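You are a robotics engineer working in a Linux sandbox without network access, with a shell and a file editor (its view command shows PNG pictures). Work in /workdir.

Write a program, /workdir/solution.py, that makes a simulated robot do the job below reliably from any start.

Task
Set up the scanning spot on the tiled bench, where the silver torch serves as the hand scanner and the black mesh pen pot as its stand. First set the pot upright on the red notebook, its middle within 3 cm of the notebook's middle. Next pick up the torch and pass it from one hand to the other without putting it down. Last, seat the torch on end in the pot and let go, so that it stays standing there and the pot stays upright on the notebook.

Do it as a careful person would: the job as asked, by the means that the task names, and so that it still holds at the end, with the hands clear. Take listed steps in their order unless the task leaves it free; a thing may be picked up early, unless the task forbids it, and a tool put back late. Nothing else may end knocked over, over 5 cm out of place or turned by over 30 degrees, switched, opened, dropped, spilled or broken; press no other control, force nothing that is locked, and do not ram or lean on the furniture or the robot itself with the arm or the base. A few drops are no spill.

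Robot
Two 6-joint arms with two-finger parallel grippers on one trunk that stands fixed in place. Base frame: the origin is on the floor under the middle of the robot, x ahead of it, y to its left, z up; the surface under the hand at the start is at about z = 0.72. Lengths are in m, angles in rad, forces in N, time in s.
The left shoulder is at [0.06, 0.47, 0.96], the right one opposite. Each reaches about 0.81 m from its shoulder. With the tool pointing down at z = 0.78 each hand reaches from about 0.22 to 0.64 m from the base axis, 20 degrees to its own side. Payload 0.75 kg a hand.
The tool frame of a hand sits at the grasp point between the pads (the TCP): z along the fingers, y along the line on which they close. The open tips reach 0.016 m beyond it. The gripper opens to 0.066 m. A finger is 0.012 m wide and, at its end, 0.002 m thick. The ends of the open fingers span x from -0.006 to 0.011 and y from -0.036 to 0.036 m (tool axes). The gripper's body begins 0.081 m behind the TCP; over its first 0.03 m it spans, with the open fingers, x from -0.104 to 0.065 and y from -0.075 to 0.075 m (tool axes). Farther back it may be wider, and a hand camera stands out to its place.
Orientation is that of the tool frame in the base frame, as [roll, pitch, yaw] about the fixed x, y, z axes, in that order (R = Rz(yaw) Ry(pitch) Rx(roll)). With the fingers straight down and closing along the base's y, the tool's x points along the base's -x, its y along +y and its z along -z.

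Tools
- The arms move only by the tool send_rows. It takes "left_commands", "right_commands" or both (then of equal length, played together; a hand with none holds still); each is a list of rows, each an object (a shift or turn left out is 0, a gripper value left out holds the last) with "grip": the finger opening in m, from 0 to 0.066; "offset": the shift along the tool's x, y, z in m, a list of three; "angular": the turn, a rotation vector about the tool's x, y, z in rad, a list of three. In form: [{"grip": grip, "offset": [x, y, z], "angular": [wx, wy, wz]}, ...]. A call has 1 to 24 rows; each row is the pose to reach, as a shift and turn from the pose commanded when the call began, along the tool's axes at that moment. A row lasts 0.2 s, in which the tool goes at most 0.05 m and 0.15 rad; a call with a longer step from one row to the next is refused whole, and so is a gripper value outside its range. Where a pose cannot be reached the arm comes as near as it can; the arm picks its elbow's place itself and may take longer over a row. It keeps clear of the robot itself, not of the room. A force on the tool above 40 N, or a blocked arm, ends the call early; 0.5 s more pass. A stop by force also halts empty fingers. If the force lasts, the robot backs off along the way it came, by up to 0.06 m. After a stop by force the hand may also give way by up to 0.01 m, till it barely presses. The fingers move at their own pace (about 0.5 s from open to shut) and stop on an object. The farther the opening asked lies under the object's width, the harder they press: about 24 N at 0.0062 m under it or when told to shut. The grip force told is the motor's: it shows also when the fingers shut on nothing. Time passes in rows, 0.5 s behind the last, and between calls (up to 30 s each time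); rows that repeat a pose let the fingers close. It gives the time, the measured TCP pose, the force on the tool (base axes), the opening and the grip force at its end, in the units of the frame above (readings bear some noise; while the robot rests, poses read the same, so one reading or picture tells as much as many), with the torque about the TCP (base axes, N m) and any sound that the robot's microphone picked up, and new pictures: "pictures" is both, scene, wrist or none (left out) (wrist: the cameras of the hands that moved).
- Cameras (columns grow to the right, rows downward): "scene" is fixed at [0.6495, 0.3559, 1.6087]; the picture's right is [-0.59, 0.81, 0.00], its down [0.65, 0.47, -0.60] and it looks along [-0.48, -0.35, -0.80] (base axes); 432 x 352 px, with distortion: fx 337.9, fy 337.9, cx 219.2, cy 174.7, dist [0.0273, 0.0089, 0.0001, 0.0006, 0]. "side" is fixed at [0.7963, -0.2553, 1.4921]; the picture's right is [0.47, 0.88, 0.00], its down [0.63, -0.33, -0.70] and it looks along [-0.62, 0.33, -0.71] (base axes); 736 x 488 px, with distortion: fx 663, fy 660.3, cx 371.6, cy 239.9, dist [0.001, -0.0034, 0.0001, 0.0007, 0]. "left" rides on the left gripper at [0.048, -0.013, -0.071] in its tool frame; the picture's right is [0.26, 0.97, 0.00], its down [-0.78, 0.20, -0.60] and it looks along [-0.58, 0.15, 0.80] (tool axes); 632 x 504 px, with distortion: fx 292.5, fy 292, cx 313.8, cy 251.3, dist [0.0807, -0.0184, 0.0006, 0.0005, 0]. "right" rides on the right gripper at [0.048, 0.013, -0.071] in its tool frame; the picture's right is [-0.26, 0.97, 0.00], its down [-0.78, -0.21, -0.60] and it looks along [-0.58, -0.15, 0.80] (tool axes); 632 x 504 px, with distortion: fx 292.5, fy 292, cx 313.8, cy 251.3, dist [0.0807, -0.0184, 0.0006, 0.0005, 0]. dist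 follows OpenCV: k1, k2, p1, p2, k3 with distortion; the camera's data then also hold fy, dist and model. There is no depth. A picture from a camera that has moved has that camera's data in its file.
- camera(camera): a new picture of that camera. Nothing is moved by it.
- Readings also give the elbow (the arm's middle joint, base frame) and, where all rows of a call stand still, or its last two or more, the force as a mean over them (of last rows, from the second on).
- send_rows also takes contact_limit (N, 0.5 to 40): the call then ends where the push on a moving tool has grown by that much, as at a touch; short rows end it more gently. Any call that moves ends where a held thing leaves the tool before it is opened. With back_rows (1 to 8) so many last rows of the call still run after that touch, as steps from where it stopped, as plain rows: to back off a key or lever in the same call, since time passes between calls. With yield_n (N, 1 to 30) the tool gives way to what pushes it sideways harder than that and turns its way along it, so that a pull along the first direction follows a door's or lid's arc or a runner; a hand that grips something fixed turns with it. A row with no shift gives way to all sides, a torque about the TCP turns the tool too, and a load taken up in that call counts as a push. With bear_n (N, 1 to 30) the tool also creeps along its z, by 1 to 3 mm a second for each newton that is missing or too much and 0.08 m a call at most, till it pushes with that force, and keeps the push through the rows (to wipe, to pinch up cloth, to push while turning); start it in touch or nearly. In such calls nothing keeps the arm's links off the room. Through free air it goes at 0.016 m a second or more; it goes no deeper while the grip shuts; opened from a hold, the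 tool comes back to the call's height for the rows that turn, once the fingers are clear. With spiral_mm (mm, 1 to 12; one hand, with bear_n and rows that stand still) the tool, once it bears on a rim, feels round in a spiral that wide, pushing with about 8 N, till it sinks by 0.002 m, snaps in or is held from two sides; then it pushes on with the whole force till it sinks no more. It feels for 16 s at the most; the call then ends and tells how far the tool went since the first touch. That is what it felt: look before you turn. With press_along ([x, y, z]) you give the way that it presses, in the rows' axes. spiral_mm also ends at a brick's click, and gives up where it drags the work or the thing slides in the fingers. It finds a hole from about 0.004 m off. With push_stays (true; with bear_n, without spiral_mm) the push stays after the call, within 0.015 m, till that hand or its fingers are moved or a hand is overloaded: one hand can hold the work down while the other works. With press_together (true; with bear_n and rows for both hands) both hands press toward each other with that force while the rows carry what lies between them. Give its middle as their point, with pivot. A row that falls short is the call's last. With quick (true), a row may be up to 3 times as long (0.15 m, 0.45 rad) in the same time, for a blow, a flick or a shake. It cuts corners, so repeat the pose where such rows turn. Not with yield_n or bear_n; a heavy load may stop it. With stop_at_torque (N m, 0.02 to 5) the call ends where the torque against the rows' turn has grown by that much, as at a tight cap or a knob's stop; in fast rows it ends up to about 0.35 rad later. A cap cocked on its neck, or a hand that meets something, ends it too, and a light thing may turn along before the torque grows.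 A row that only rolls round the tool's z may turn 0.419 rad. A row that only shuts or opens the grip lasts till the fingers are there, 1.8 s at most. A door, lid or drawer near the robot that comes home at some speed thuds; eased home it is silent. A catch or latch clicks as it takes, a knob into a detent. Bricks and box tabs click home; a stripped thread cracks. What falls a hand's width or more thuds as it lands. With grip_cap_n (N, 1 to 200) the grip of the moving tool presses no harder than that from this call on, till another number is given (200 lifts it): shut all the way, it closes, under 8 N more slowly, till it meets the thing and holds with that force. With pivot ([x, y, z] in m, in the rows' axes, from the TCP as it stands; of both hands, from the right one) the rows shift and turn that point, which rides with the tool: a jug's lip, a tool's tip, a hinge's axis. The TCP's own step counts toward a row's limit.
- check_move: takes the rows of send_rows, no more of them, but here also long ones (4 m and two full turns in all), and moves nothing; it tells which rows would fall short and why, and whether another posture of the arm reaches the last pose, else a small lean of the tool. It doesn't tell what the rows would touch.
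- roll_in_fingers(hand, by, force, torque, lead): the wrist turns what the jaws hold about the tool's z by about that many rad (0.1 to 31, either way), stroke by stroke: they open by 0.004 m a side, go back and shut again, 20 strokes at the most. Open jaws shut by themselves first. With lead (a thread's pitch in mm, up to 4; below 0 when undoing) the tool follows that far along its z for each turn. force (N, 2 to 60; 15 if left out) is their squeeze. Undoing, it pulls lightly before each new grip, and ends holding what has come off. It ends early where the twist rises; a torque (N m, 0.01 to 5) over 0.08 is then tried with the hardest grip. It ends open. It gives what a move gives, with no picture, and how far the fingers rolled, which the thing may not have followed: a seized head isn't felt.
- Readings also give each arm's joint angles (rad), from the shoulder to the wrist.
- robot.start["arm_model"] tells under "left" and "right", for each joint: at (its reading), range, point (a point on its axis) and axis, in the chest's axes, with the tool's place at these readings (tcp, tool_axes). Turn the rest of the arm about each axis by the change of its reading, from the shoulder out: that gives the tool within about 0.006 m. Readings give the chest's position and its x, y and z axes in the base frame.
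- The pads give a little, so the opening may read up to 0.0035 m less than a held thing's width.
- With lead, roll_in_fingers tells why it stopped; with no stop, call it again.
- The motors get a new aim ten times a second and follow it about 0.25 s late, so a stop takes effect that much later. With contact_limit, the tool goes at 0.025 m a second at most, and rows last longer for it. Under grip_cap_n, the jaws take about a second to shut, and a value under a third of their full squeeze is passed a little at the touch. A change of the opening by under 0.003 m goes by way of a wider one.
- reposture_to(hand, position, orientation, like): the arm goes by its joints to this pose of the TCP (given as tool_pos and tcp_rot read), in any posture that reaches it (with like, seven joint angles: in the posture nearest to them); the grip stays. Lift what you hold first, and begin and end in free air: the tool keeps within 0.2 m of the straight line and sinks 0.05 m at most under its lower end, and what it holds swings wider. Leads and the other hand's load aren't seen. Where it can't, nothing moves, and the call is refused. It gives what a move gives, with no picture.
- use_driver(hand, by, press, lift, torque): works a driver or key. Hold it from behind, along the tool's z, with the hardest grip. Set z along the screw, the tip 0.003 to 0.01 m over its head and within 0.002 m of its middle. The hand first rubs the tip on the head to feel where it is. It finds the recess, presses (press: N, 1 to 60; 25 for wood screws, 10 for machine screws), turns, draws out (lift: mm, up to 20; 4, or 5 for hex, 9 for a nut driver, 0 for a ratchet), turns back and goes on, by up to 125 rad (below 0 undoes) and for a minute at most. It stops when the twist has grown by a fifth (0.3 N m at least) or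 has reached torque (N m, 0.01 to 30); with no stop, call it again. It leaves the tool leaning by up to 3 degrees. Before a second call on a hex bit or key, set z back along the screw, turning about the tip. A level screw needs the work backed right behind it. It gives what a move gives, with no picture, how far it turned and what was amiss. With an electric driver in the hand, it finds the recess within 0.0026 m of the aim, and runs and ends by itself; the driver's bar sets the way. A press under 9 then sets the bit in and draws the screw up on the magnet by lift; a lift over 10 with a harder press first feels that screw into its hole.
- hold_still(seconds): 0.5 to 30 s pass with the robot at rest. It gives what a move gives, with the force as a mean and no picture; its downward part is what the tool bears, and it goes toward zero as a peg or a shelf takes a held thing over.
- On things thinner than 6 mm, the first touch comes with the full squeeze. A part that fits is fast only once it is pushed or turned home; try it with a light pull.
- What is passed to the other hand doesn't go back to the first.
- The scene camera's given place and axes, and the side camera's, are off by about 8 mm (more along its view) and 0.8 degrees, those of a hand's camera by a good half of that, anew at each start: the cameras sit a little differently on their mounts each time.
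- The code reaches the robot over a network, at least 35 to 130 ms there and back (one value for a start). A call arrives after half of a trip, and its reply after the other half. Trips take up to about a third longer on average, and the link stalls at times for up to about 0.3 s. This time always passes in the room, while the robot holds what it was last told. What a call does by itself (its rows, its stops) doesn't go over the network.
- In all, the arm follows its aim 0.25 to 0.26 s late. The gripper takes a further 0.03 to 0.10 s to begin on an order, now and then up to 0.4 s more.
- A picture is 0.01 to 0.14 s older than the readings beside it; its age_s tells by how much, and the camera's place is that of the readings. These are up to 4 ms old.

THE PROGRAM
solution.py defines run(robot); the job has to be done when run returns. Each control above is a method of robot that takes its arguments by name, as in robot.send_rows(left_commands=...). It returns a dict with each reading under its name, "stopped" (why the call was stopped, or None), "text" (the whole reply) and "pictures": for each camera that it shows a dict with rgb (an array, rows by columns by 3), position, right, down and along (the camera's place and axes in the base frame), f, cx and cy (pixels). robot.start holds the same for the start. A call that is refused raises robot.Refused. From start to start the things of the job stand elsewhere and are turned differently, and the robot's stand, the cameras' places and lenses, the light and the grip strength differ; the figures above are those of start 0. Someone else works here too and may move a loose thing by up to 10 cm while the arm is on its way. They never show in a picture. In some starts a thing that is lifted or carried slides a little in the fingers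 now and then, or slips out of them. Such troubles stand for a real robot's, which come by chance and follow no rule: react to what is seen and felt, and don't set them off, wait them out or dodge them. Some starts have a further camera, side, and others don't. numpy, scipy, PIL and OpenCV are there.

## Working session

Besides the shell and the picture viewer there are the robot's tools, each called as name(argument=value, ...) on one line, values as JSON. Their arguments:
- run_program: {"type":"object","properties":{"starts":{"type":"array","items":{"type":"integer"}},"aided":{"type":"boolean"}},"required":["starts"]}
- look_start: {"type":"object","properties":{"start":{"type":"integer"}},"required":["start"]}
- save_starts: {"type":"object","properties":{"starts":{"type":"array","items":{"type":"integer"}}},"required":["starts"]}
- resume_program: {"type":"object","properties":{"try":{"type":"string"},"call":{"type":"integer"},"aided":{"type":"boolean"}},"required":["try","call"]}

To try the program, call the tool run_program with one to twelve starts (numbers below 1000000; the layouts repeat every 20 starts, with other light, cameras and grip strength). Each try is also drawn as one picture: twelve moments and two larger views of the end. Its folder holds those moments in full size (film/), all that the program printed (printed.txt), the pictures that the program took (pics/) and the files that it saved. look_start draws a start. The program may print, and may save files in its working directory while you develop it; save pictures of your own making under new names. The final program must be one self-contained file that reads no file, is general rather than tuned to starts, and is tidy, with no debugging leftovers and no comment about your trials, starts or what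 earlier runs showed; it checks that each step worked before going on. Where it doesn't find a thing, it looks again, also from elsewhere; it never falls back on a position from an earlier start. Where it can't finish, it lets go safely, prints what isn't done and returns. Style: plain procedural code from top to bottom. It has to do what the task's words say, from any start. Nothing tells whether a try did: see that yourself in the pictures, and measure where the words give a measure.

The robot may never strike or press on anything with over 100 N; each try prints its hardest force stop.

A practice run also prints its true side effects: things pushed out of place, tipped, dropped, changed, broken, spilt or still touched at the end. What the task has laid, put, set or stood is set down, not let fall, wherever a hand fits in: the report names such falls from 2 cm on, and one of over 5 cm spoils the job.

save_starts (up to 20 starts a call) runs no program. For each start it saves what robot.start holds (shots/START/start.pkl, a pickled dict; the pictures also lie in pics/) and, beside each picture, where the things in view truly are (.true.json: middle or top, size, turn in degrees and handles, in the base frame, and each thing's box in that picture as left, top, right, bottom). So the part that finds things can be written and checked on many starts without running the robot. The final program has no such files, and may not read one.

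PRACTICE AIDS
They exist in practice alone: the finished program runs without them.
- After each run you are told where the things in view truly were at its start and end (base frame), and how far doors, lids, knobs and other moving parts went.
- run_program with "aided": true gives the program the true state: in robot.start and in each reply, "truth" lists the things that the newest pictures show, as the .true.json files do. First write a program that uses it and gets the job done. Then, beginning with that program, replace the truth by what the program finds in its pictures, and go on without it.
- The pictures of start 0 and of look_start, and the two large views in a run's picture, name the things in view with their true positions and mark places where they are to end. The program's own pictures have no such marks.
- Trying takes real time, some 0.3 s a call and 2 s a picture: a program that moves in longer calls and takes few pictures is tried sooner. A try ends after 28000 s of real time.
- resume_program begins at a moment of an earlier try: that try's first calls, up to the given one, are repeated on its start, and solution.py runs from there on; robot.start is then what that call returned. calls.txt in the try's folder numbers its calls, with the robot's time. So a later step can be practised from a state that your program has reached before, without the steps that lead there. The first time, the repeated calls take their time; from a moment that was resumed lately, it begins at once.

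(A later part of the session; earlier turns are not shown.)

View /workdir/v/a.png

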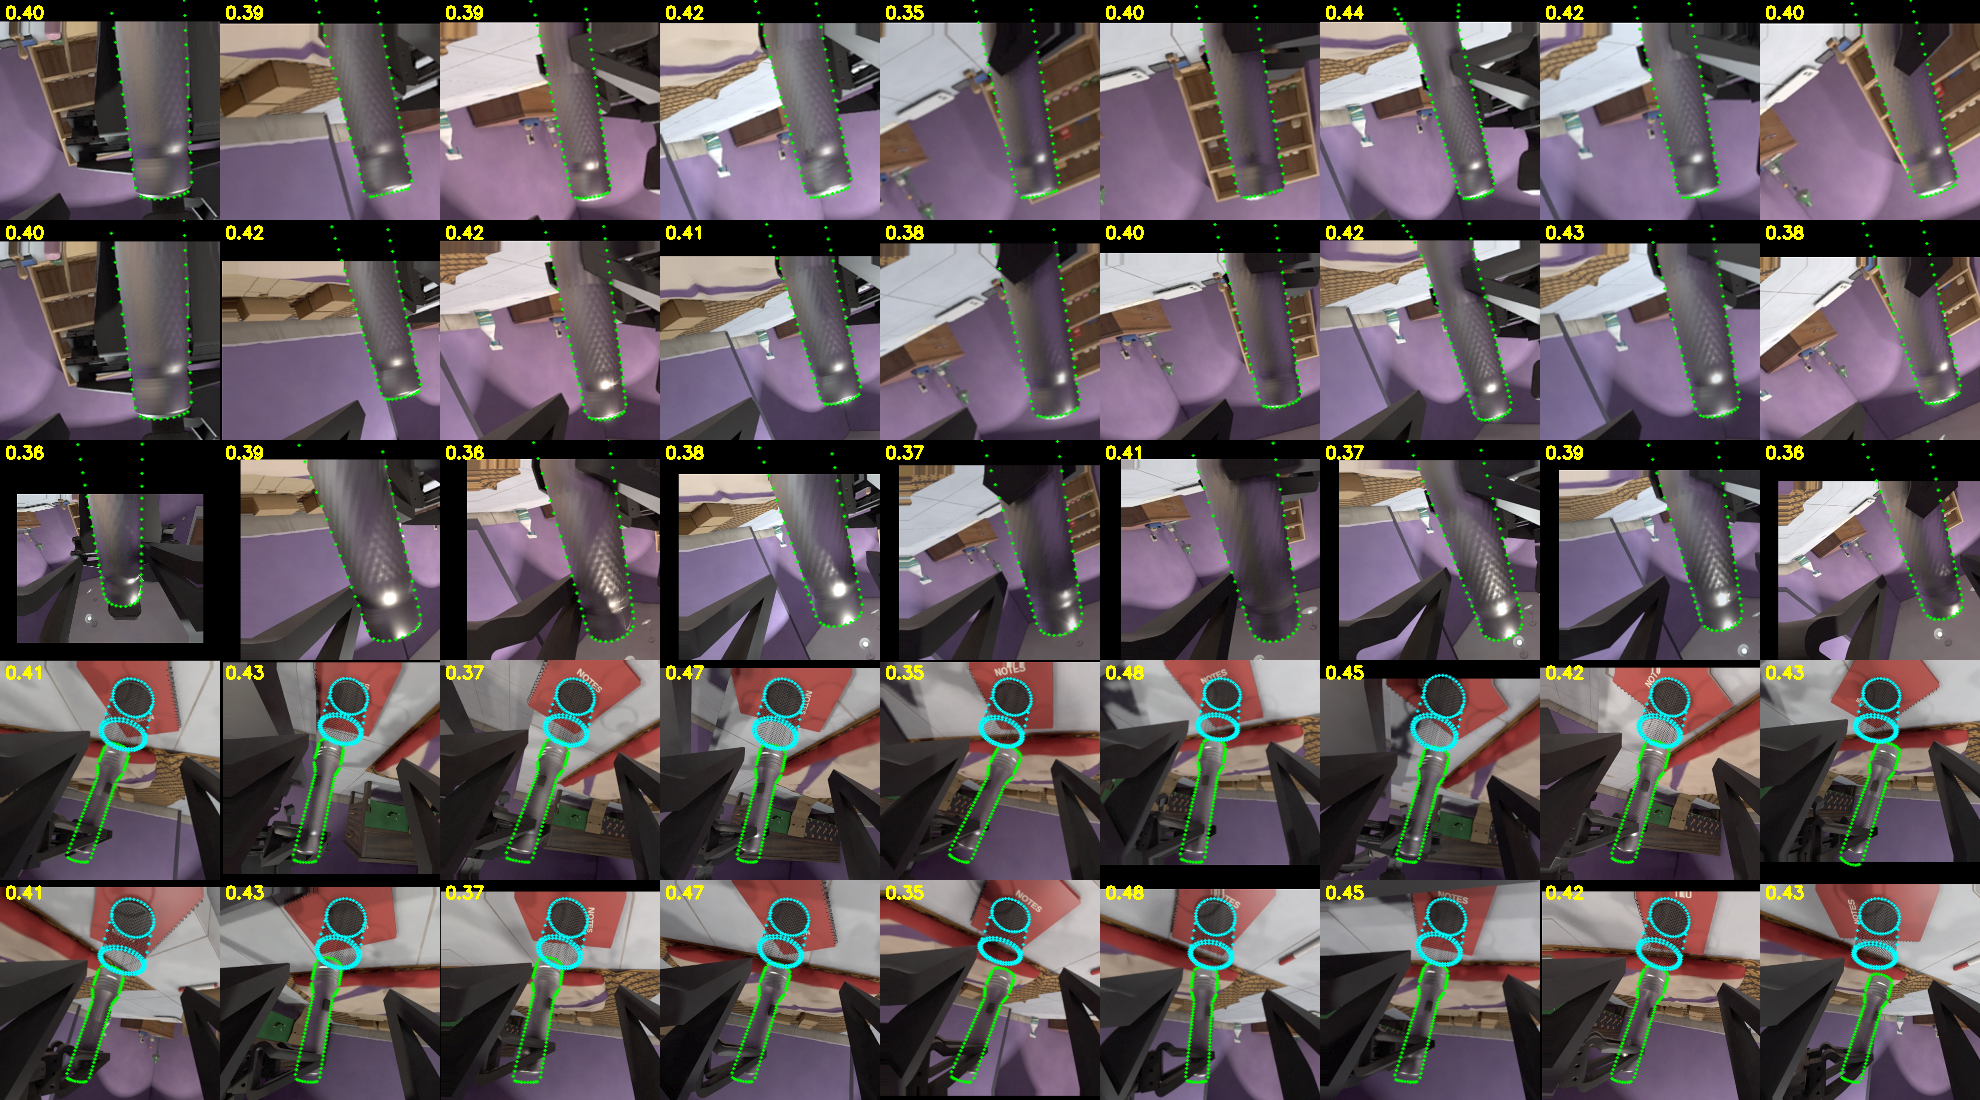

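```bash
cd /workdir && cat src/a_motion.py
```

```text
"""Set the pen pot on the notebook, pass the torch from hand to hand and stand it in the pot."""
import cv2
import numpy as np
from scipy.spatial.transform import Rotation

UP = np.array([0.0, 0.0, 1.0])
BENCH_Z = 0.72
BOOK_SIZE = (0.149, 0.210)
BOOK_Z = BENCH_Z + 0.013
POT_RADIUS, POT_HEIGHT = 0.040, 0.098
TORCH_LENGTH = 0.167
TORCH_Z, TORCH_SLOPE = BENCH_Z + 0.019, 0.05

# Outlines. A flank point: place along the axis, radius, slope, side.
# A ring point: place along the axis, radius, wire radius (below 0 for its inner edge), angle.
FLANKS = {
    "pot": np.float32([[s, 0.0386, 0, side] for s in np.linspace(-0.035, 0.035, 5) for side in (1, -1)]),
    "torch": np.float32([[*flank, side] for side in (1, -1) for flank in
                         [(s, 0.0148, 0) for s in np.linspace(-0.079, 0.024, 22)]
                         + [(s, 0.0148 + 0.37 * (s - 0.028), 0.37) for s in np.linspace(0.031, 0.045, 6)]
                         + [(s, 0.0216, 0) for s in np.linspace(0.052, 0.080, 9)]])}
RINGS = {
    "pot": np.float32([[s, 0.0381, wire, a] for s, wire in ((0.047, 0.0019), (0.047, -0.0019), (-0.044, 0.0023))
                       for a in np.linspace(0, 2 * np.pi, 40, endpoint=False)]),
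    "torch": np.float32([[s, radius, 0.0015, a] for s, radius in ((-0.0815, 0.0127), (0.0818, 0.020))
                         for a in np.linspace(-1.1, 1.1, 10)])}
# Points just inside (+1) and outside (-1) the notebook's red cover, and all over it.
BOOK_PROBES = np.float32(
    [[*(np.array(corner) * (np.array(BOOK_SIZE) / 2 - sign * 0.003)), sign] for sign in (1, -1)
     for t in np.linspace(-0.92, 0.92, 10) for corner in ((t, 1), (t, -1), (1, t), (-1, t))]
    + [[x, y, 1] for x in np.linspace(-0.055, 0.055, 5) for y in np.linspace(-0.085, 0.085, 7)])
# The open fingers in the left hand's picture, in focal lengths from its middle; the right is its mirror image.
FINGERS_IN_VIEW = (np.array([[-0.29, -0.31], [-0.29, -0.19], [-0.85, 0.9], [-1.2, 0.9], [-1.2, -0.28]]),
                   np.array([[0.31, -0.06], [0.36, -0.15], [1.2, 0.28], [1.2, 0.9], [0.55, 0.9]]))
DIRECTIONS = 16
UNSEEN = 0.2

OPEN = 0.066
OTHER = {"left": "right", "right": "left"}
SIDE = {"left": 1.0, "right": -1.0}
SHOULDER = {hand: np.array([0.06, 0.47 * side, 0.96]) for hand, side in SIDE.items()}
JOINT_SIGN = {"left": np.array([-1, 1, 1, -1, 1, -1]), "right": np.ones(6)}
JOINT_LOW = np.array([-3.05, -1.81, 0.03, -3.05, -1.83, -3.05])
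JOINT_HIGH = np.array([3.05, 1.22, 3.10, 3.05, 2.19, 3.05])
UPPER_ARM, ELBOW_BEND, FOREARM, WRIST_TO_TCP = 0.3059, 0.196, 0.300, 0.1997
DECK_FRONT, DECK_TOP = 0.18, 0.835
# Balls (x, y, z, radius, in the tool frame) that enclose a gripper behind its fingertips.
HAND_BALLS = np.array([
    [-0.085, 0, -0.112, 0.033], [-0.045, 0, -0.125, 0.025], [0.050, 0, -0.075, 0.020],
    [0, 0.050, -0.098, 0.035], [0, -0.050, -0.098, 0.035], [0, 0, -0.100, 0.040],
    [0, 0.042, -0.052, 0.024], [0, -0.042, -0.052, 0.024], [0, 0, -0.150, 0.038]])

RNG = np.random.default_rng(0)
readings = {}


# ---------------------------------------------------------------- geometry

def unit(v):
    return v / (np.linalg.norm(v, axis=-1, keepdims=True) + 1e-12)


def norm(v):
    return np.linalg.norm(v, axis=-1)


def about(axis, angle):
    """Rotation matrices about the x, y or z axis."""
    i, j = {"x": (1, 2), "y": (2, 0), "z": (0, 1)}[axis]
    rot = np.tile(np.eye(3), np.shape(angle) + (1, 1))
    rot[..., i, i] = rot[..., j, j] = np.cos(angle)
    rot[..., j, i], rot[..., i, j] = np.sin(angle), -np.sin(angle)
    return rot


def turned(rot, v):
    return np.einsum("...ij,...j->...i", rot, v)


def turn_onto(a, b):
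    """The smallest rotation that takes direction a to direction b."""
    across = np.cross(a, b)
    return Rotation.from_rotvec(unit(across) * np.arctan2(norm(across), a @ b)).as_matrix()


def at_height(point, z):
    return point * [1, 1, 0] + z * UP


def bearing(hand, point):
    way = point - SHOULDER[hand]
    return np.arctan2(way[..., 1], way[..., 0])


def grid(*values):
    return np.stack(np.meshgrid(*values, indexing="ij"), -1).reshape(-1, len(values))


def climb(score, guess, spread, rounds=10, count=200):
    """Cross-entropy search for the parameters near a guess that score highest."""
    mean, cov = np.array(guess, float), np.diag(np.square(spread))
    best = mean
    for _ in range(rounds):
        trials = np.vstack([best, mean, RNG.multivariate_normal(mean, cov, count)])
        scores = score(trials)
        elite = trials[np.argsort(-scores)[:count // 8]]
        best, mean, cov = elite[0], elite.mean(0), 0.8 * np.cov(elite.T) + 0.2 * cov
    return best, scores.max()


# ---------------------------------------------------------------- arm model

def tool(hand):
    return (np.array(readings[hand + "_tool_pos"]),
            Rotation.from_euler("xyz", readings[hand + "_tcp_rot"]).as_matrix())


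def joints(hand):
    return np.delete(readings[hand + "_joint angles"], 2) * JOINT_SIGN[hand]


def forward(hand, q):
    """Elbow, wrist, TCP and tool axes at the given joint angles."""
    plane = about("z", q[..., 0])
    elbow = SHOULDER[hand] + UPPER_ARM * (plane @ about("y", q[..., 1] + ELBOW_BEND))[..., 2]
    forearm = plane @ about("y", q[..., 1] + q[..., 2])
    wrist = elbow + FOREARM * forearm[..., 2]
    rot = forearm @ about("z", q[..., 3]) @ about("y", q[..., 4]) @ about("z", q[..., 5])
    return elbow, wrist, wrist + WRIST_TO_TCP * rot[..., 2], rot


def inverse(hand, pos, rot, like=None):
    """Joint angles for tool poses, and a cost that passes 10 where a pose is out of reach."""
    way = pos - WRIST_TO_TCP * rot[..., 2] - SHOULDER[hand]
    span = norm(way)
    reach = np.clip(span, 0.05, UPPER_ARM + FOREARM - 1e-4)
    bend = np.arccos((reach ** 2 - UPPER_ARM ** 2 - FOREARM ** 2) / (2 * UPPER_ARM * FOREARM))
    upper = np.arccos(way[..., 2] / span) - np.arctan2(FOREARM * np.sin(bend), UPPER_ARM + FOREARM * np.cos(bend))
    swing = np.arctan2(way[..., 1], way[..., 0])
    w = np.swapaxes(about("z", swing) @ about("y", upper + bend), -1, -2) @ rot
    options, costs = [], []
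    for s in (1, -1):
        q = np.stack([swing, upper - ELBOW_BEND, bend + ELBOW_BEND,
                      np.arctan2(s * w[..., 1, 2], s * w[..., 0, 2]), s * np.arccos(np.clip(w[..., 2, 2], -1, 1)),
                      np.arctan2(s * w[..., 2, 1], -s * w[..., 2, 0])], -1)
        slack = np.minimum(q - JOINT_LOW, JOINT_HIGH - q).min(-1)
        cost = 10 * np.square(np.maximum(0.3 - slack, 0) / 0.25)
        cost = cost + 10 * (np.maximum(span - 0.55, 0) / 0.051) ** 4 + 10 * np.square(np.maximum(0.25 - span, 0) / 0.12)
        cost = cost + 2 * np.square(np.maximum(0.45 - np.abs(q[..., 4]), 0) / 0.45)
        cost = cost + 0.08 * q[..., 3] ** 2 + 0.02 * q[..., 5] ** 2 + 20 * np.maximum(np.abs(swing) - 1.6, 0)
        if like is not None:
            cost = cost + 20 * np.maximum(np.abs(q - like).max(-1) - 1.2, 0)
        options.append(q)
        costs.append(cost)
    return np.where((costs[0] <= costs[1])[..., None], *options), np.minimum(*costs)


def arm_balls(hand, q, load=()):
    """Middles and radii of balls round the gripper, what it carries, and the forearm."""
    elbow, wrist, pos, rot = forward(hand, q)
    balls = np.vstack([HAND_BALLS, *load])
    on_hand = pos[..., None, :] + turned(rot[..., None, :, :], balls[:, :3])
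    on_arm = wrist[..., None, :] + np.linspace(0, 1, 5)[:, None] * (elbow - wrist)[..., None, :]
    return np.concatenate([on_hand, on_arm], -2), np.r_[balls[:, 3], [0.045] * 5]


def gap_between(a, b):
    return (norm(a[0][..., :, None, :] - b[0][..., None, :, :]) - a[1][:, None] - b[1]).min((-1, -2))


def room(balls, floor, posts=()):
    """Least gap from balls to a floor height, the robot's deck and upright posts (foot, radius, top)."""
    middle, radius = balls
    gaps = [middle[..., 2] - floor,
            np.hypot(np.maximum(middle[..., 0] - DECK_FRONT, 0), np.maximum(middle[..., 2] - DECK_TOP, 0))]
    for foot, wide, top in posts:
        gaps.append(np.hypot(np.maximum(norm((middle - foot)[..., :2]) - wide, 0), np.maximum(middle[..., 2] - top, 0)))
    return (np.min(gaps, 0) - radius).min(-1)


def crowding(gap, wanted):
    """A cost that is nil with the wanted gap and passes 10 where nothing is left of it."""
    return 10 * np.square(np.maximum(1 - gap / wanted, 0))


# ---------------------------------------------------------------- moving

def send(robot, hand, rows, **options):
    reply = robot.send_rows(**{hand + "_commands": rows}, **options)
    readings.update(reply)
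    return reply["stopped"]


def slide(robot, hand, pos, rot=None, step=0.02, **options):
    """Move the tool along a straight line; gives the reason if it was stopped."""
    here, axes = tool(hand)
    shift = axes.T @ (pos - here)
    turn = np.zeros(3) if rot is None else Rotation.from_matrix(axes.T @ rot).as_rotvec()
    count = min(int(max(norm(shift) / step, norm(turn) / 0.08)) + 1, 23)
    shares = np.r_[np.arange(1, count + 1) / count, 1]
    return send(robot, hand, [{"offset": list(s * shift), "angular": list(s * turn)} for s in shares], **options)


def settle(robot, hand, pos, rot, step=0.02, within=0.003):
    """Slide to a pose and take up what the soft joints leave over."""
    for _ in range(3):
        here, axes = tool(hand)
        if norm(pos - here) < within and Rotation.from_matrix(axes.T @ rot).magnitude() < 8 * within:
            break
        if slide(robot, hand, pos, rot, step):
            break


def set_grip(robot, hand, width):
    send(robot, hand, [{"grip": width}] * 3)
    return readings[hand + "_grip_width"]


def swing_to(robot, hand, q):
    """Move by the joints, in shorter stages where the robot declines the whole way."""
    _, _, pos, rot = forward(hand, q)
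    try:
        readings.update(robot.reposture_to(hand=hand, position=list(pos),
                                           orientation=list(Rotation.from_matrix(rot).as_euler("xyz")),
                                           like=list(np.insert(q * JOINT_SIGN[hand], 2, 0))))
        return readings["stopped"]
    except robot.Refused:
        print('refused',np.abs(q - joints(hand)).max())  # DEBUG
        if np.abs(q - joints(hand)).max() < 0.3:
            return slide(robot, hand, pos, rot)
        return swing_to(robot, hand, (joints(hand) + q) / 2) or swing_to(robot, hand, q)


def travel(robot, hand, goal, posts=(), load=()):
    """Go by the joints to a posture, over a raised one where the direct way is too tight."""
    start, other = joints(hand), arm_balls(OTHER[hand], joints(OTHER[hand]))
    changes = grid([0, 0.5, 1], [0, -0.3, 0.3], [0, -0.2, -0.4, -0.7], [0, -0.3, 0.3, 0.6], [0, 0.5, 1])
    vias = start + np.repeat(changes[:, [0, 4]], 3, 1) * (goal - start)
    vias[:, :3] += changes[:, 1:4]
    vias = np.vstack([(start + goal) / 2, np.clip(vias, JOINT_LOW + 0.1, JOINT_HIGH - 0.1)])
    shares = np.linspace(0, 1, 12)[:, None, None]
    balls = arm_balls(hand, np.concatenate([start + shares * (vias - start), vias + shares * (goal - vias)]), load)
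    gaps = np.minimum(room(balls, BENCH_Z + 0.07, posts), gap_between(balls, other))
    lack = np.maximum(min(0.05, gaps[0, 0], gaps[-1, 0]) - 0.003 - gaps.min(0), 0)
    best = np.argmin(200 * lack + norm(vias - vias[0]))
    if best and swing_to(robot, hand, vias[best]):
        return
    swing_to(robot, hand, goal)


def rest_posture(hand):
    return np.array([-0.35 * SIDE[hand], -0.1, 1.55, 0, 1.5, 0])


def view_posture(hand, target, distance, steep=1.0, heading=None, posts=(), others=None):
    """A posture from which the hand's camera sees a point just beyond the fingertips."""
    others = [joints(OTHER[hand])] if others is None else others
    lens = np.array([0.048, -0.013 * SIDE[hand], -0.071])
    wanted = np.array([bearing(hand, target) if heading is None else heading, steep, distance])
    weight = np.array([0.5 if heading is None else 4, 4, 300])

    def posture(x):
        rot = about("z", x[..., 0]) @ about("y", np.pi / 2 + x[..., 1] + 0.24)
        sight = turned(rot, np.array([-np.sin(0.24), 0, np.cos(0.24)]))
        return inverse(hand, target - x[..., 2:] * sight - turned(rot, lens), rot)

    def score(x):
        q, cost = posture(x)
        balls = arm_balls(hand, q, [[0, 0, 0, 0.04]])
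        gaps = [room(balls, BENCH_Z + 0.06, posts)] + [gap_between(balls, arm_balls(OTHER[hand], o)) for o in others]
        return -cost - crowding(np.min(gaps, 0), 0.05) - np.square(x - wanted) @ weight

    return posture(climb(score, wanted, [0.5, 0.3, 0.05])[0])[0]
```

```bash
cd /workdir && cat src/b_vision.py && cat src/proto.py
```

```text
# ---------------------------------------------------------------- seeing
# A thing's pose is six numbers: its middle, then its axis (pot: up; torch: tail to head;
# notebook: along its long side). Poses are found by laying the known outline over the picture.

def prepare(picture, hand=None):
    """An undistorted picture with its camera and a mask of what the open fingers leave visible."""
    matrix = np.array([[picture["f"], 0, picture["cx"]], [0, picture.get("fy", picture["f"]), picture["cy"]], [0, 0, 1]])
    size = picture["rgb"].shape[1::-1]
    maps = cv2.initUndistortRectifyMap(matrix, np.array(picture.get("dist", np.zeros(5)), float), None, matrix, size, cv2.CV_32F)
    visible = cv2.remap(np.ones(size[::-1], np.uint8), *maps, cv2.INTER_NEAREST)
    if hand:
        for finger in FINGERS_IN_VIEW:
            cv2.fillPoly(visible, [np.int32(finger * [SIDE[hand], 1] * picture["f"] + matrix[:2, 2])], 0)
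    return {"rgb": cv2.remap(picture["rgb"], *maps, cv2.INTER_LINEAR, borderMode=cv2.BORDER_REPLICATE).astype(np.float32),
            "visible": np.pad(visible[2:-2, 2:-2], 2) > 0, "matrix": matrix, "place": np.array(picture["position"]),
            "axes": np.array([picture["right"], picture["down"], picture["along"]])}


def pixel_index(view, points):
    """Flat pixel numbers of points given in the camera's frame; those outside fall on the border."""
    rows, columns = view["visible"].shape
    depth = np.maximum(points[..., 2], 1e-4)
    (fx, _, cx), (_, fy, cy) = view["matrix"][:2].tolist()
    return (np.clip(fy * points[..., 1] / depth + cy + 0.5, 0, rows - 1).astype(int) * columns
            + np.clip(fx * points[..., 0] / depth + cx + 0.5, 0, columns - 1).astype(int))


def edge_fields(view, thing, slack, pixels_per_mm):
    """How near each pixel lies to an edge of each direction: a lenient field and a strict one."""
    rgb = view["rgb"]
    if thing == "pot":
        mesh_wire = 2 * int(1.2 * pixels_per_mm) + 1
        rgb = cv2.morphologyEx(rgb, cv2.MORPH_CLOSE, cv2.getStructuringElement(cv2.MORPH_ELLIPSE, (mesh_wire,) * 2))
    red, green, blue = np.moveaxis(np.log(cv2.GaussianBlur(rgb, (0, 0), 0.9) + 15), -1, 0)
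    layers = [(red + green + blue) / 3]
    if thing == "torch":
        layers += [cv2.GaussianBlur(c, (0, 0), 0.8) for c in (1.2 * (red - green), 0.8 * (blue - green))]
    gx, gy = (np.array([cv2.Sobel(c, cv2.CV_32F, *order, scale=1 / 8) for c in layers]) for order in ((1, 0), (0, 1)))
    steep = np.sqrt((gx ** 2 + gy ** 2).sum(0))
    if thing == "torch":
        angle = np.arctan2(2 * (gx * gy).sum(0), (gx ** 2 - gy ** 2).sum(0)) / 2
    else:
        angle = np.arctan2(gy[0], gx[0])
    cos, sin = np.cos(angle), np.sin(angle)
    v, u = np.indices(steep.shape, np.float32)
    beside = {d: cv2.remap(steep, u + d * cos, v + d * sin, cv2.INTER_LINEAR) for d in (-3, -1, 1, 3)}
    sharp = np.maximum(steep - np.minimum(beside[-3], beside[3]), 0)
    faint = max(3 * np.percentile(steep, 30), 0.008 if thing == "torch" else 0.025)
    edge = (steep >= np.maximum(beside[-1], beside[1])) * view["visible"] * sharp ** 2 / (sharp ** 2 + faint ** 2)
    kernels = [cv2.getStructuringElement(shape, (3, 3)) for shape in (cv2.MORPH_CROSS, cv2.MORPH_RECT)]
    fields = np.empty((2, DIRECTIONS, edge.size), np.float32)
    for k, way in enumerate(np.arange(DIRECTIONS) * 2 * np.pi / DIRECTIONS):
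        agree = cos * np.cos(way) + sin * np.sin(way)
        agree = np.abs(agree) if thing == "torch" else agree
        for level, reach in enumerate((slack, 2)):
            field = (edge * np.clip((agree - 0.87) / 0.1, 0, 1)).astype(np.float32)
            for n in range(reach + 1):
                field = np.maximum(field, cv2.dilate(field, kernels[n % 2]) * (1 - 0.8 / reach))
            field -= 0.6 * cv2.blur(field, (15 + 4 * reach,) * 2)
            fields[level, k] = np.where(view["visible"], field, UNSEEN).ravel()
    return fields


def red_fields(view, slack):
    """Plus one where the picture is red, minus one where it is light and not red: blurred and sharp."""
    red, green, blue = np.moveaxis(cv2.GaussianBlur(view["rgb"], (0, 0), 0.8), -1, 0)
    share = np.clip(((red - green - np.abs(green - blue)) / (red + 20) - 0.1) / 0.1, 0, 1)
    field = (share - (1 - share) * np.clip((green - 35) / 25, 0, 1)) * view["visible"]
    return [cv2.GaussianBlur(field, (0, 0), blur).ravel() for blur in (slack, 1)]


def outline(thing, middle, axis, stride=1):
    """Outline points and their outward normals for a pot or torch posed in the camera's frame."""
    ahead = -(middle * axis).sum(-1, keepdims=True)
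    facing = -middle - ahead * axis
    away = norm(facing)[:, None]
    frame = np.stack([facing / away, np.cross(axis, facing) / away, axis], 1)
    along, radius, slope, side = FLANKS[thing][::stride].T
    cos = np.clip((radius + slope * (ahead - along)) / away, -1, 1)
    sin = side * np.sqrt(1 - cos ** 2)
    points = [np.stack(np.broadcast_arrays(radius * cos, radius * sin, along), -1)]
    normals = [np.stack(np.broadcast_arrays(cos, sin, -slope), -1)]
    along, radius, wire, angle = RINGS[thing][::stride].T
    cos, sin = np.cos(angle) * np.sign((along - ahead) * along), np.sin(angle)
    rise = ahead - along
    out = unit(np.stack([cos * np.abs(rise), sin * np.abs(rise), (radius - away * cos) * np.sign(rise)], -1))
    points.append(np.stack(np.broadcast_arrays(radius * cos, radius * sin, along), -1) + wire[:, None] * out)
    normals.append(np.sign(wire)[:, None] * out)
    return middle[:, None] + np.concatenate(points, 1) @ frame, np.concatenate(normals, 1) @ frame


def agreement(thing, view, field, poses, stride=1):
    """For each pose, how well the picture shows the thing there (about 0 to 1)."""
    middle = np.float32((poses[:, :3] - view["place"]) @ view["axes"].T)
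    axis = np.float32(unit(poses[:, 3:]) @ view["axes"].T)
    if thing == "notebook":
        across = unit(np.cross(axis, view["axes"][:, 2]))
        points = middle[:, None] + BOOK_PROBES[::stride, :2] @ np.stack([across, axis], 1)
        return (field[pixel_index(view, points)] * BOOK_PROBES[::stride, 2]).mean(1)
    points, normals = outline(thing, middle, axis, stride)
    way = np.rint(np.arctan2(normals[..., 1], normals[..., 0]) * DIRECTIONS / (2 * np.pi)).astype(int) % DIRECTIONS
    return field[way, pixel_index(view, points)].mean(1)


def fit(thing, views, seeds, doubt):
    """The pose that suits the views best, and its score; doubt(poses) counts against unlikely ones."""
    fields = []
    for view in views:
        scale = min(0.001 * view["matrix"][0, 0] / np.median(norm(seeds[:, :3] - view["place"])), 3)
        slack = int(np.clip(6 * scale, 3, 10))
        fields.append(red_fields(view, slack) if thing == "notebook" else edge_fields(view, thing, slack, scale))

    def score(poses, level, stride=1):
        shown = np.mean([agreement(thing, v, f[level], poses, stride) for v, f in zip(views, fields)], 0)
        return shown - 0.01 * doubt(poses) - np.square(norm(poses[:, 3:]) - 1)

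    rough = np.concatenate([score(seeds[i:i + 4000], 0, 3) for i in range(0, len(seeds), 4000)])
    seeds = seeds[np.argsort(-rough)[:2000]]
    seeds = seeds[np.argsort(-score(seeds, 0))]
    found = []
    while len(seeds) and len(found) < 10:
        pose, _ = climb(lambda p: score(p, 0), seeds[0], [0.004] * 3 + [0.04] * 3, 5, 160)
        found.append(climb(lambda p: score(p, 1), pose, [0.002] * 3 + [0.02] * 3, 6, 160))
        seeds = seeds[norm((seeds - seeds[0]) * ([1] * 3 + [0.08] * 3)) > 0.013]
    found.sort(key=lambda f: -f[1])
    pose, _ = max((climb(lambda p: score(p, 1), pose, [0.0025] * 3 + [0.025] * 3, 14, 320) for pose, _ in found[:3]),
                  key=lambda f: f[1])
    pose[3:] = unit(pose[3:])
    return pose, (score(pose[None], 1) + 0.01 * doubt(pose[None]))[0]


def fit_near(thing, views, guess, shift, tilt):
    """Fit a thing that is expected within about shift (m) and tilt (rad) of a guessed pose."""
    spread = np.r_[np.broadcast_to(shift, 3), np.broadcast_to(tilt, 3)]
    seeds = guess + spread * RNG.normal(size=(40000, 6))
    seeds[:, 3:] = unit(seeds[:, 3:])
    return fit(thing, views, seeds, lambda poses: np.square((poses - guess) / spread).sum(1))


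def fit_resting(thing, view, around, radius):
    """Fit a thing that rests, turned any way, within a radius of a point at the height of its middle."""
    step, headings = {"pot": (0.004, 1), "notebook": (0.015, 24), "torch": (0.007, 48)}[thing]
    steps = np.arange(-radius, radius, step)
    spots = around + grid(steps, steps, [-0.012, 0, 0.012] if thing == "pot" else [0])
    shown = view["visible"].ravel()[pixel_index(view, (spots - view["place"]) @ view["axes"].T)]
    spots = spots[(norm(spots - around) < np.where(shown, radius, 0.03))]
    axes = [UP] if thing == "pot" else about("z", np.arange(headings) * 2 * np.pi / headings)[..., 0]
    seeds = np.c_[np.repeat(spots, headings, 0), np.tile(axes, (len(spots), 1))]

    def doubt(poses):
        tilt = norm(poses[:, 3:5]) if thing == "pot" else poses[:, 5] - (TORCH_SLOPE if thing == "torch" else 0)
        return np.square((poses[:, 2] - around[2]) / 0.012) + np.square(tilt / 0.06)

    return fit(thing, [view], seeds, doubt)

import pickle
LOG=[]
def T(name):
    return next((t for t in readings['truth'] if t['name']==name),None)
def snap(robot,cam,tag):
    r=robot.camera(camera=cam);readings['truth']=r['truth']
    p=dict(r['pictures'][cam]);p['png']=cv2.imencode('.png',p.pop('rgb'))[1]
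    LOG.append(dict(tag=tag,cam=cam,pic=p,readings={k:v for k,v in readings.items() if k not in('pictures','text','arm_model')}))
def say(tag,hand,name=None,want=None):
    p,R=tool(hand);t=T(name) if name else None
    s=f"{readings['time']:6.1f} {tag:12s} {hand[0]} {p.round(3)} q{joints(hand).round(2)} g{readings[hand+'_grip_width']:.4f}/{readings[hand+'_gripper_force']} F{readings[hand+'_contact_force']}"
    if want is not None: s+=f" err{((p-want)*1000).round()}"
    if t: s+=f" | {name} {t['centre']} tilt {t['tilt']} intool {((np.array(t['centre'])-p)@R*1000).round()}"
    print(s,readings['stopped'] or '')

def pinch_pose(hand,foot,side,lean,yaw):
    rot=about('z',bearing(hand,foot)+yaw)@about('y',np.pi-lean)
    return foot+(POT_HEIGHT-0.010)*UP+(side*(POT_RADIUS-.002))[...,None]*rot[...,1],rot
def plan_pot(foot,goal):
    X=grid([1,-1],np.radians(np.arange(0,41,5)),np.radians(np.arange(-90,91,10)));out=[]
    for hand in SIDE:
        cost=8*X[:,1]**2+.2*X[:,2]**2
        for f in(foot,goal):
            q,c=inverse(hand,*pinch_pose(hand,f,*X.T));cost=cost+c+crowding(room(arm_balls(hand,q),BENCH_Z+.05),.025)
        out.append((cost.min(),hand,X[cost.argmin()]))
    return min(out,key=lambda o:o[0])
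def torch_grasp(axis,flip,lean,roll):
    return about('z',np.arctan2(axis[1],axis[0])+flip)@about('x',roll)@about('y',np.pi-lean)
def side_grip(yaw,pitch): return about('z',yaw)@about('y',np.pi/2+pitch)
def bear(robot,hand): send(robot,hand,[{}]*10,bear_n=2,press_along=list(tool(hand)[1].T@-UP))
_send=send
def send(robot,hand,rows,**o):
    r=_send(robot,hand,rows,**o)
    if r: print('STOP',readings['time'],r)
    for l in readings['text'].split('\n'):
        if not l.startswith(('left','right','chest','time')): print('TEXT',l[:200])
    return r
def run(robot):
    import sys;sys.stdout=open('out.txt','w',buffering=1)
    try: job(robot)
    finally: pickle.dump(LOG,open('log.pkl','wb'))
def job(robot):
    np.set_printoptions(suppress=True,linewidth=200)
    readings.update(robot.start)
    foot=at_height(np.array(T('pen pot')['centre']),BENCH_Z);goal=at_height(np.array(T('notebook')['centre']),BOOK_Z);tc=np.array(T('torch')['centre'])
    for h in SIDE: travel(robot,h,rest_posture(h))
    for k in range(3):
        c,hand,x=plan_pot(foot,goal);print('pot plan',c,hand,x);eye=OTHER[hand]
        pos,rot=pinch_pose(hand,foot,*x);posts=[(foot,.04,.82)]
        travel(robot,hand,view_posture(hand,foot+.05*UP,.28,1.2,posts=posts),posts);snap(robot,hand,'pot_far');say('view',hand)
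        travel(robot,hand,inverse(hand,pos+.055*UP,rot)[0],posts);say('above',hand,want=pos+.055*UP);settle(robot,hand,pos+.055*UP,rot);snap(robot,hand,'pot_near')
        f=at_height(np.array(T('pen pot')['centre']),BENCH_Z)
        if norm(f-foot)<.005:break
        print('POT MOVED');foot=f;slide(robot,hand,pos+.13*UP)
    settle(robot,hand,pos,rot);snap(robot,hand,'pot_in');say('in',hand,'pen pot')
    set_grip(robot,hand,0);say('shut',hand,'pen pot')
    settle(robot,hand,pos+.04*UP,rot,.01);snap(robot,hand,'pot_held');say('lift',hand,'pen pot')
    p2,r2=pinch_pose(hand,goal,*x)
    for k in range(3):
        p2,r2=pinch_pose(hand,goal,*x)
        settle(robot,hand,p2+.027*UP,r2);travel(robot,eye,view_posture(eye,goal+.02*UP,.38,.9));snap(robot,eye,'pot_hover');say('hover',hand,'pen pot')
        g=at_height(np.array(T('notebook')['centre']),BOOK_Z)
        if norm(g-goal)<.005:break
        print('BOOK MOVED');goal=g;travel(robot,eye,rest_posture(eye))
    slide(robot,hand,p2+.012*UP,r2);say('low',hand,'pen pot')
    bear(robot,hand);say('down',hand,'pen pot')
    set_grip(robot,hand,.045);say('open',hand,'pen pot')
    slide(robot,hand,tool(hand)[0]+.09*UP);set_grip(robot,hand,OPEN)
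    posts=[(goal,.04,.835)]
    travel(robot,hand,rest_posture(hand),posts);snap(robot,eye,'pot_set')
    if eye=='right':travel(robot,eye,rest_posture(eye),posts)
    pot=at_height(np.array(T('pen pot')['centre']),BOOK_Z);posts=[(pot,.04,.835)]
    for k in range(3):
        travel(robot,'left',view_posture('left',tc,.30,1.15,posts=posts),posts);snap(robot,'left','torch_far')
        t=T('torch');tc=at_height(np.array(t['centre']),TORCH_Z+.002);ax=np.array([np.cos(np.radians(t['yaw'])),np.sin(np.radians(t['yaw'])),0])
        X=grid([0,np.pi],np.radians(np.arange(-50,51,5)),np.radians(np.arange(-20,21,5)))
        R=torch_grasp(ax,*X.T);q,c=inverse('left',tc,R)
        c=c+3*X[:,1]**2+20*X[:,2]**2+.5*(X[:,0]==0)+crowding(room(arm_balls('left',q),BENCH_Z,posts),.02)
        i=c.argmin();rot=R[i];print('torch plan',c[i],np.degrees(X[i]))
        pre=tc-.07*rot[:,2]
        travel(robot,'left',inverse('left',pre+.06*UP,rot,q[i])[0],posts);say('above','left',want=pre+.06*UP);settle(robot,'left',pre,rot);snap(robot,'left','torch_near')
        if norm((np.array(T('torch')['centre'])-tc)[:2])<.005:break
        print('TORCH MOVED');slide(robot,'left',pre+.08*UP);tc=np.array(T('torch')['centre'])
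    settle(robot,'left',tc+.01*UP,rot);bear(robot,'left');snap(robot,'left','torch_in');say('in','left','torch')
    set_grip(robot,'left',0);say('shut','left','torch')
    head=rot.T@ax;load=[np.r_[s*head,.025] for s in(-.065,0,.065)]
    slide(robot,'left',tc+.16*UP-.04*rot[:,2]);snap(robot,'left','torch_held');say('lift','left','torch')
    # seat plan
    X=grid(bearing('right',pot)+np.radians(np.arange(-60,61,5)),np.radians(np.arange(5,46,5)))
    R=side_grip(*X.T);seat=pot+.147*UP;q,c=inverse('right',seat,R);q2,c2=inverse('right',seat+.125*UP,R,q)
    c=c+c2+3*(X[:,1]-.4)**2+crowding(room(arm_balls('right',q),BENCH_Z+.06,posts),.025)+.3*norm(q-q2)**2
    i=c.argmin();srot=R[i];pitch=X[i,1];qs=q2[i];print('seat plan',c[i],np.degrees(X[i]),q[i].round(2),qs.round(2))
    spot=pot+.14*unit((foot-pot)*[1,1,0])
    tl=np.array([np.cross([0,1,0],-head),[0,1,0],-head])
    def poses(x):
        fr=about('x',x[...,3])@about('y',x[...,4]);p=x[...,:3]
        rl=fr@about('z',x[...,5])@tl;rr=fr@side_grip(x[...,6],pitch+0*x[...,6])
        return (p,rl),(p+.058*fr[...,2],rr)
    def score(x):
        cost=40*norm((x[:,:3]-spot)[:,:2])**2+3*(x[:,2]-.9)+2*(x[:,3]**2+x[:,4]**2);B=[]
        for h,(p,r) in zip(SIDE,poses(x)):
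            q,c=inverse(h,p,r);q2,c2=inverse(h,p-.07*r[...,2],r,q);B.append(arm_balls(h,q))
            cost=cost+c+c2+crowding(room(arm_balls(h,q,load if h=='left' else ()),BENCH_Z+.06,posts),.06)
        return -cost-crowding(gap_between(*B),.05)
    seeds=np.c_[np.tile(np.r_[spot[:2],.97,0,0],(4,1)),np.arange(4)*np.pi/2,[bearing('right',spot)]*4]
    x,sc=max((climb(score,s,[.05,.05,.04,.3,.3,.6,.4],14,400) for s in seeds),key=lambda o:o[1]);print('handover',sc,x.round(2),spot)
    (pl,rl),(pr,rr)=poses(x)
    travel(robot,'left',inverse('left',pl,rl)[0],posts,load);say('offer','left','torch',pl);settle(robot,'left',pl,rl);snap(robot,'left','torch_offer');say('offer','left','torch',pl)
    pr=pr+np.array(T('torch')['centre'])-pl
    pre=pr-.12*rr[:,2]
    travel(robot,'right',inverse('right',pre,rr,inverse('right',pr,rr)[0])[0],posts+[(pl,.03,pl[2]+.09)]);settle(robot,'right',pre,rr);snap(robot,'right','take_far');settle(robot,'right',pr-.06*rr[:,2],rr);snap(robot,'right','take_near')
    settle(robot,'right',pr,rr);snap(robot,'right','take_in');say('in','right','torch',pr)
    set_grip(robot,'right',0);say('shut','right','torch',pr)
    set_grip(robot,'left',OPEN);say('open','right','torch',pr)
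    slide(robot,'left',pl-.08*rl[:,2]);snap(robot,'right','taken');say('back','right','torch',pr)
    tall=[(pot,.04,1.03)]
    b=bearing('left',pot)
    travel(robot,'left',view_posture('left',pot+.07*UP,.27,.9,b-.5,tall,[joints('right'),qs]),posts);snap(robot,'left','seat0')
    hov=seat+.125*UP
    hl=[np.r_[srot.T@(-s*UP),.025] for s in(.05,.12)]
    travel(robot,'right',qs,posts,hl);settle(robot,'right',hov,srot);snap(robot,'left','seatA');say('hover','right','torch',hov)
    travel(robot,'left',view_posture('left',pot+.07*UP,.27,.9,b+.5,tall),tall);snap(robot,'left','seatB')
    d=(np.array(T('pen pot')['centre'])-T('torch')['centre'])*[1,1,0];print('offset',d)
    settle(robot,'right',hov+d,srot);say('hover','right','torch')
    slide(robot,'right',seat+d+.085*UP,srot,.01);say('enter','right','torch',seat+d+.085*UP)
    slide(robot,'right',seat+d+.015*UP,srot,.008);say('low','right','torch',seat+d+.02*UP)
    bear(robot,'right');snap(robot,'left','seated');say('down','right','torch',seat+d)
    set_grip(robot,'right',OPEN);say('open','right','torch')
    slide(robot,'right',tool('right')[0]-.07*srot[:,2]+.015*UP);snap(robot,'left','end');say('back','right','torch')
```

```bash
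cd /workdir && cat dev.py && cat mont.py && ls . runs* shots/0 shots/0/pics 2>/dev/null | head -80
```

```text
import pickle,json,glob,numpy as np,cv2
from mont import mont
def load(s):
    d=pickle.load(open(f'shots/{s}/start.pkl','rb'))
    th={}
    for f in glob.glob(f'shots/{s}/pics/*.true.json'):
        for t in json.load(open(f))['things']: th[t['name']]=t
    return d,th
def proj(p,X):
    R=np.array([p['right'],p['down'],p['along']]);c=(np.asarray(X)-p['position'])@R.T
    x=c[...,0]/c[...,2];y=c[...,1]/c[...,2];r2=x*x+y*y;k1,k2,p1,p2,k3=p['dist'];g=1+k1*r2+k2*r2*r2
    return np.stack([p['f']*(x*g+2*p1*x*y+p2*(r2+2*x*x))+p['cx'],p['fy']*(y*g+p1*(r2+2*y*y)+2*p2*x*y)+p['cy']],-1)
def poly(im,uv,col,k=1,closed=True):
    uv=np.clip(uv,-3000,3000)
    cv2.polylines(im,[np.int32(((uv+.5)*k-.5)*16)],closed,col,1,cv2.LINE_AA,4)
def truth_overlay(p,th,k=1):
    im=cv2.resize(p['rgb'][...,::-1].copy(),None,fx=k,fy=k,interpolation=cv2.INTER_CUBIC)
    a=np.linspace(0,2*np.pi,60);c=np.array(th['pen pot']['centre'])
    for dz in(-.049,.049): poly(im,proj(p,c+np.stack([.04*np.cos(a),.04*np.sin(a),0*a+dz],1)),(0,255,0),k)
    for n,dz in(('notebook',.0065),('torch',0)):
        t=th[n];y=np.radians(t['yaw']);u=np.array([np.cos(y),np.sin(y),0]);v=np.array([-u[1],u[0],0])
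        poly(im,proj(p,np.array([np.array(t['centre'])+[0,0,dz]+i*u*t['size'][0]/2+j*v*t['size'][1]/2 for i,j in((1,1),(1,-1),(-1,-1),(-1,1))])),(0,255,0),k)
    return im
def log(run):
    L=pickle.load(open(f'runs/{run}/log.pkl','rb'))
    for e in L:
        e['pic']['rgb']=cv2.imdecode(e['pic']['png'],1);e['th']={t['name']:t for t in e['readings'].get('truth',[])}
    return L
def lib():
    import types;m=types.ModuleType('S');exec(open('/workdir/src/a_motion.py').read()+open('/workdir/src/b_vision.py').read(),m.__dict__);return m
def pts2d(S,thing,v,pose):
    m=((pose[:3]-v['place'])@v['axes'].T)[None];a=(pose[3:]@v['axes'].T)[None]
    if thing=='notebook':
        P=m+S.BOOK_PROBES[:40,:2]*[1.04,1.03]@np.stack([S.unit(np.cross(a[0],v['axes'][:,2])),a[0]])
    else: P=S.outline(thing,m,a)[0][0]
    return (P@v['matrix'].T)[:,:2]/np.maximum(P[:,2:],1e-3)
def draw(S,v,items,size=330,crop=True,gamma=.7):
    U=[pts2d(S,t,v,p) for t,p in items];im=(255*(v['rgb'][...,::-1]/255)**gamma).astype(np.uint8);H,W=im.shape[:2]
    A=np.clip(np.vstack(U),0,[W,H]) if crop else np.array([[0,0],[W,H]]);c=(A.min(0)+A.max(0))/2;r=np.ptp(A,axis=0).max()/2*(1.15 if crop else 1)+10;k=size/2/r
    im=cv2.warpAffine(im,np.float32([[k,0,size/2-k*c[0]],[0,k,size/2-k*c[1]]]),(size,size),flags=cv2.INTER_CUBIC)
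    for u,col in zip(U,[(0,255,0),(255,255,0),(0,255,255)]):
        for p in np.clip((u-c)*k+size/2,-99,2000): cv2.circle(im,tuple(int(x*8) for x in p),8,col,-1,cv2.LINE_AA,3)
    return im
def truepose(th,thing):
    t=th[{'pot':'pen pot'}.get(thing,thing)];y=np.radians(t['yaw']+(90 if thing=='notebook' else 0));c=np.array(t['centre'])
    return np.r_[c,0,0,1] if thing=='pot' else np.r_[c+[0,0,.007 if thing=='notebook' else -.003],np.cos(y),np.sin(y),0]
np.set_printoptions(suppress=True,linewidth=200)
import sys,cv2,numpy as np
def mont(ims,cols,w,out,labels=None):
    hh=max(int(im.shape[0]*w/im.shape[1]) for im in ims)
    T=[]
    for i,im in enumerate(ims):
        im=cv2.resize(im,(w,int(im.shape[0]*w/im.shape[1])),interpolation=cv2.INTER_AREA if w<im.shape[1] else cv2.INTER_CUBIC)
        t=np.zeros((hh,w,3),np.uint8);t[:im.shape[0]]=im
        if labels: cv2.putText(t,str(labels[i]),(5,18),0,0.55,(0,255,255),2)
        T.append(t)
    while len(T)%cols: T.append(np.zeros_like(T[0]))
    cv2.imwrite(out,np.vstack([np.hstack(T[i:i+cols]) for i in range(0,len(T),cols)]))
if __name__=='__main__':
    out,cols,w=sys.argv[1],int(sys.argv[2]),int(sys.argv[3])
    fs=sys.argv[4:]
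    mont([cv2.imread(f) for f in fs],cols,w,out,['/'.join(f.split('/')[-3:]).replace('/pics','')[-34:] for f in fs])
.:
dev.py
kin.py
mont.py
pics
runs
shots
solution.py
src
start0
t1.py
t2.py
t3.py
v

runs:
002_start0
003_start1
003_start6
004_start1
005_start1
005_start12
005_start13
005_start15
005_start2
005_start3
005_start4
005_start9
006_start12
006_start15
006_start3
006_start4

shots/0:
pics
start.pkl

shots/0/pics:
000_left.json
000_left.png
000_left.true.json
000_right.json
000_right.png
000_right.true.json
000_scene.json
000_scene.png
000_scene.true.json
000_side.json
000_side.png
000_side.true.json
```

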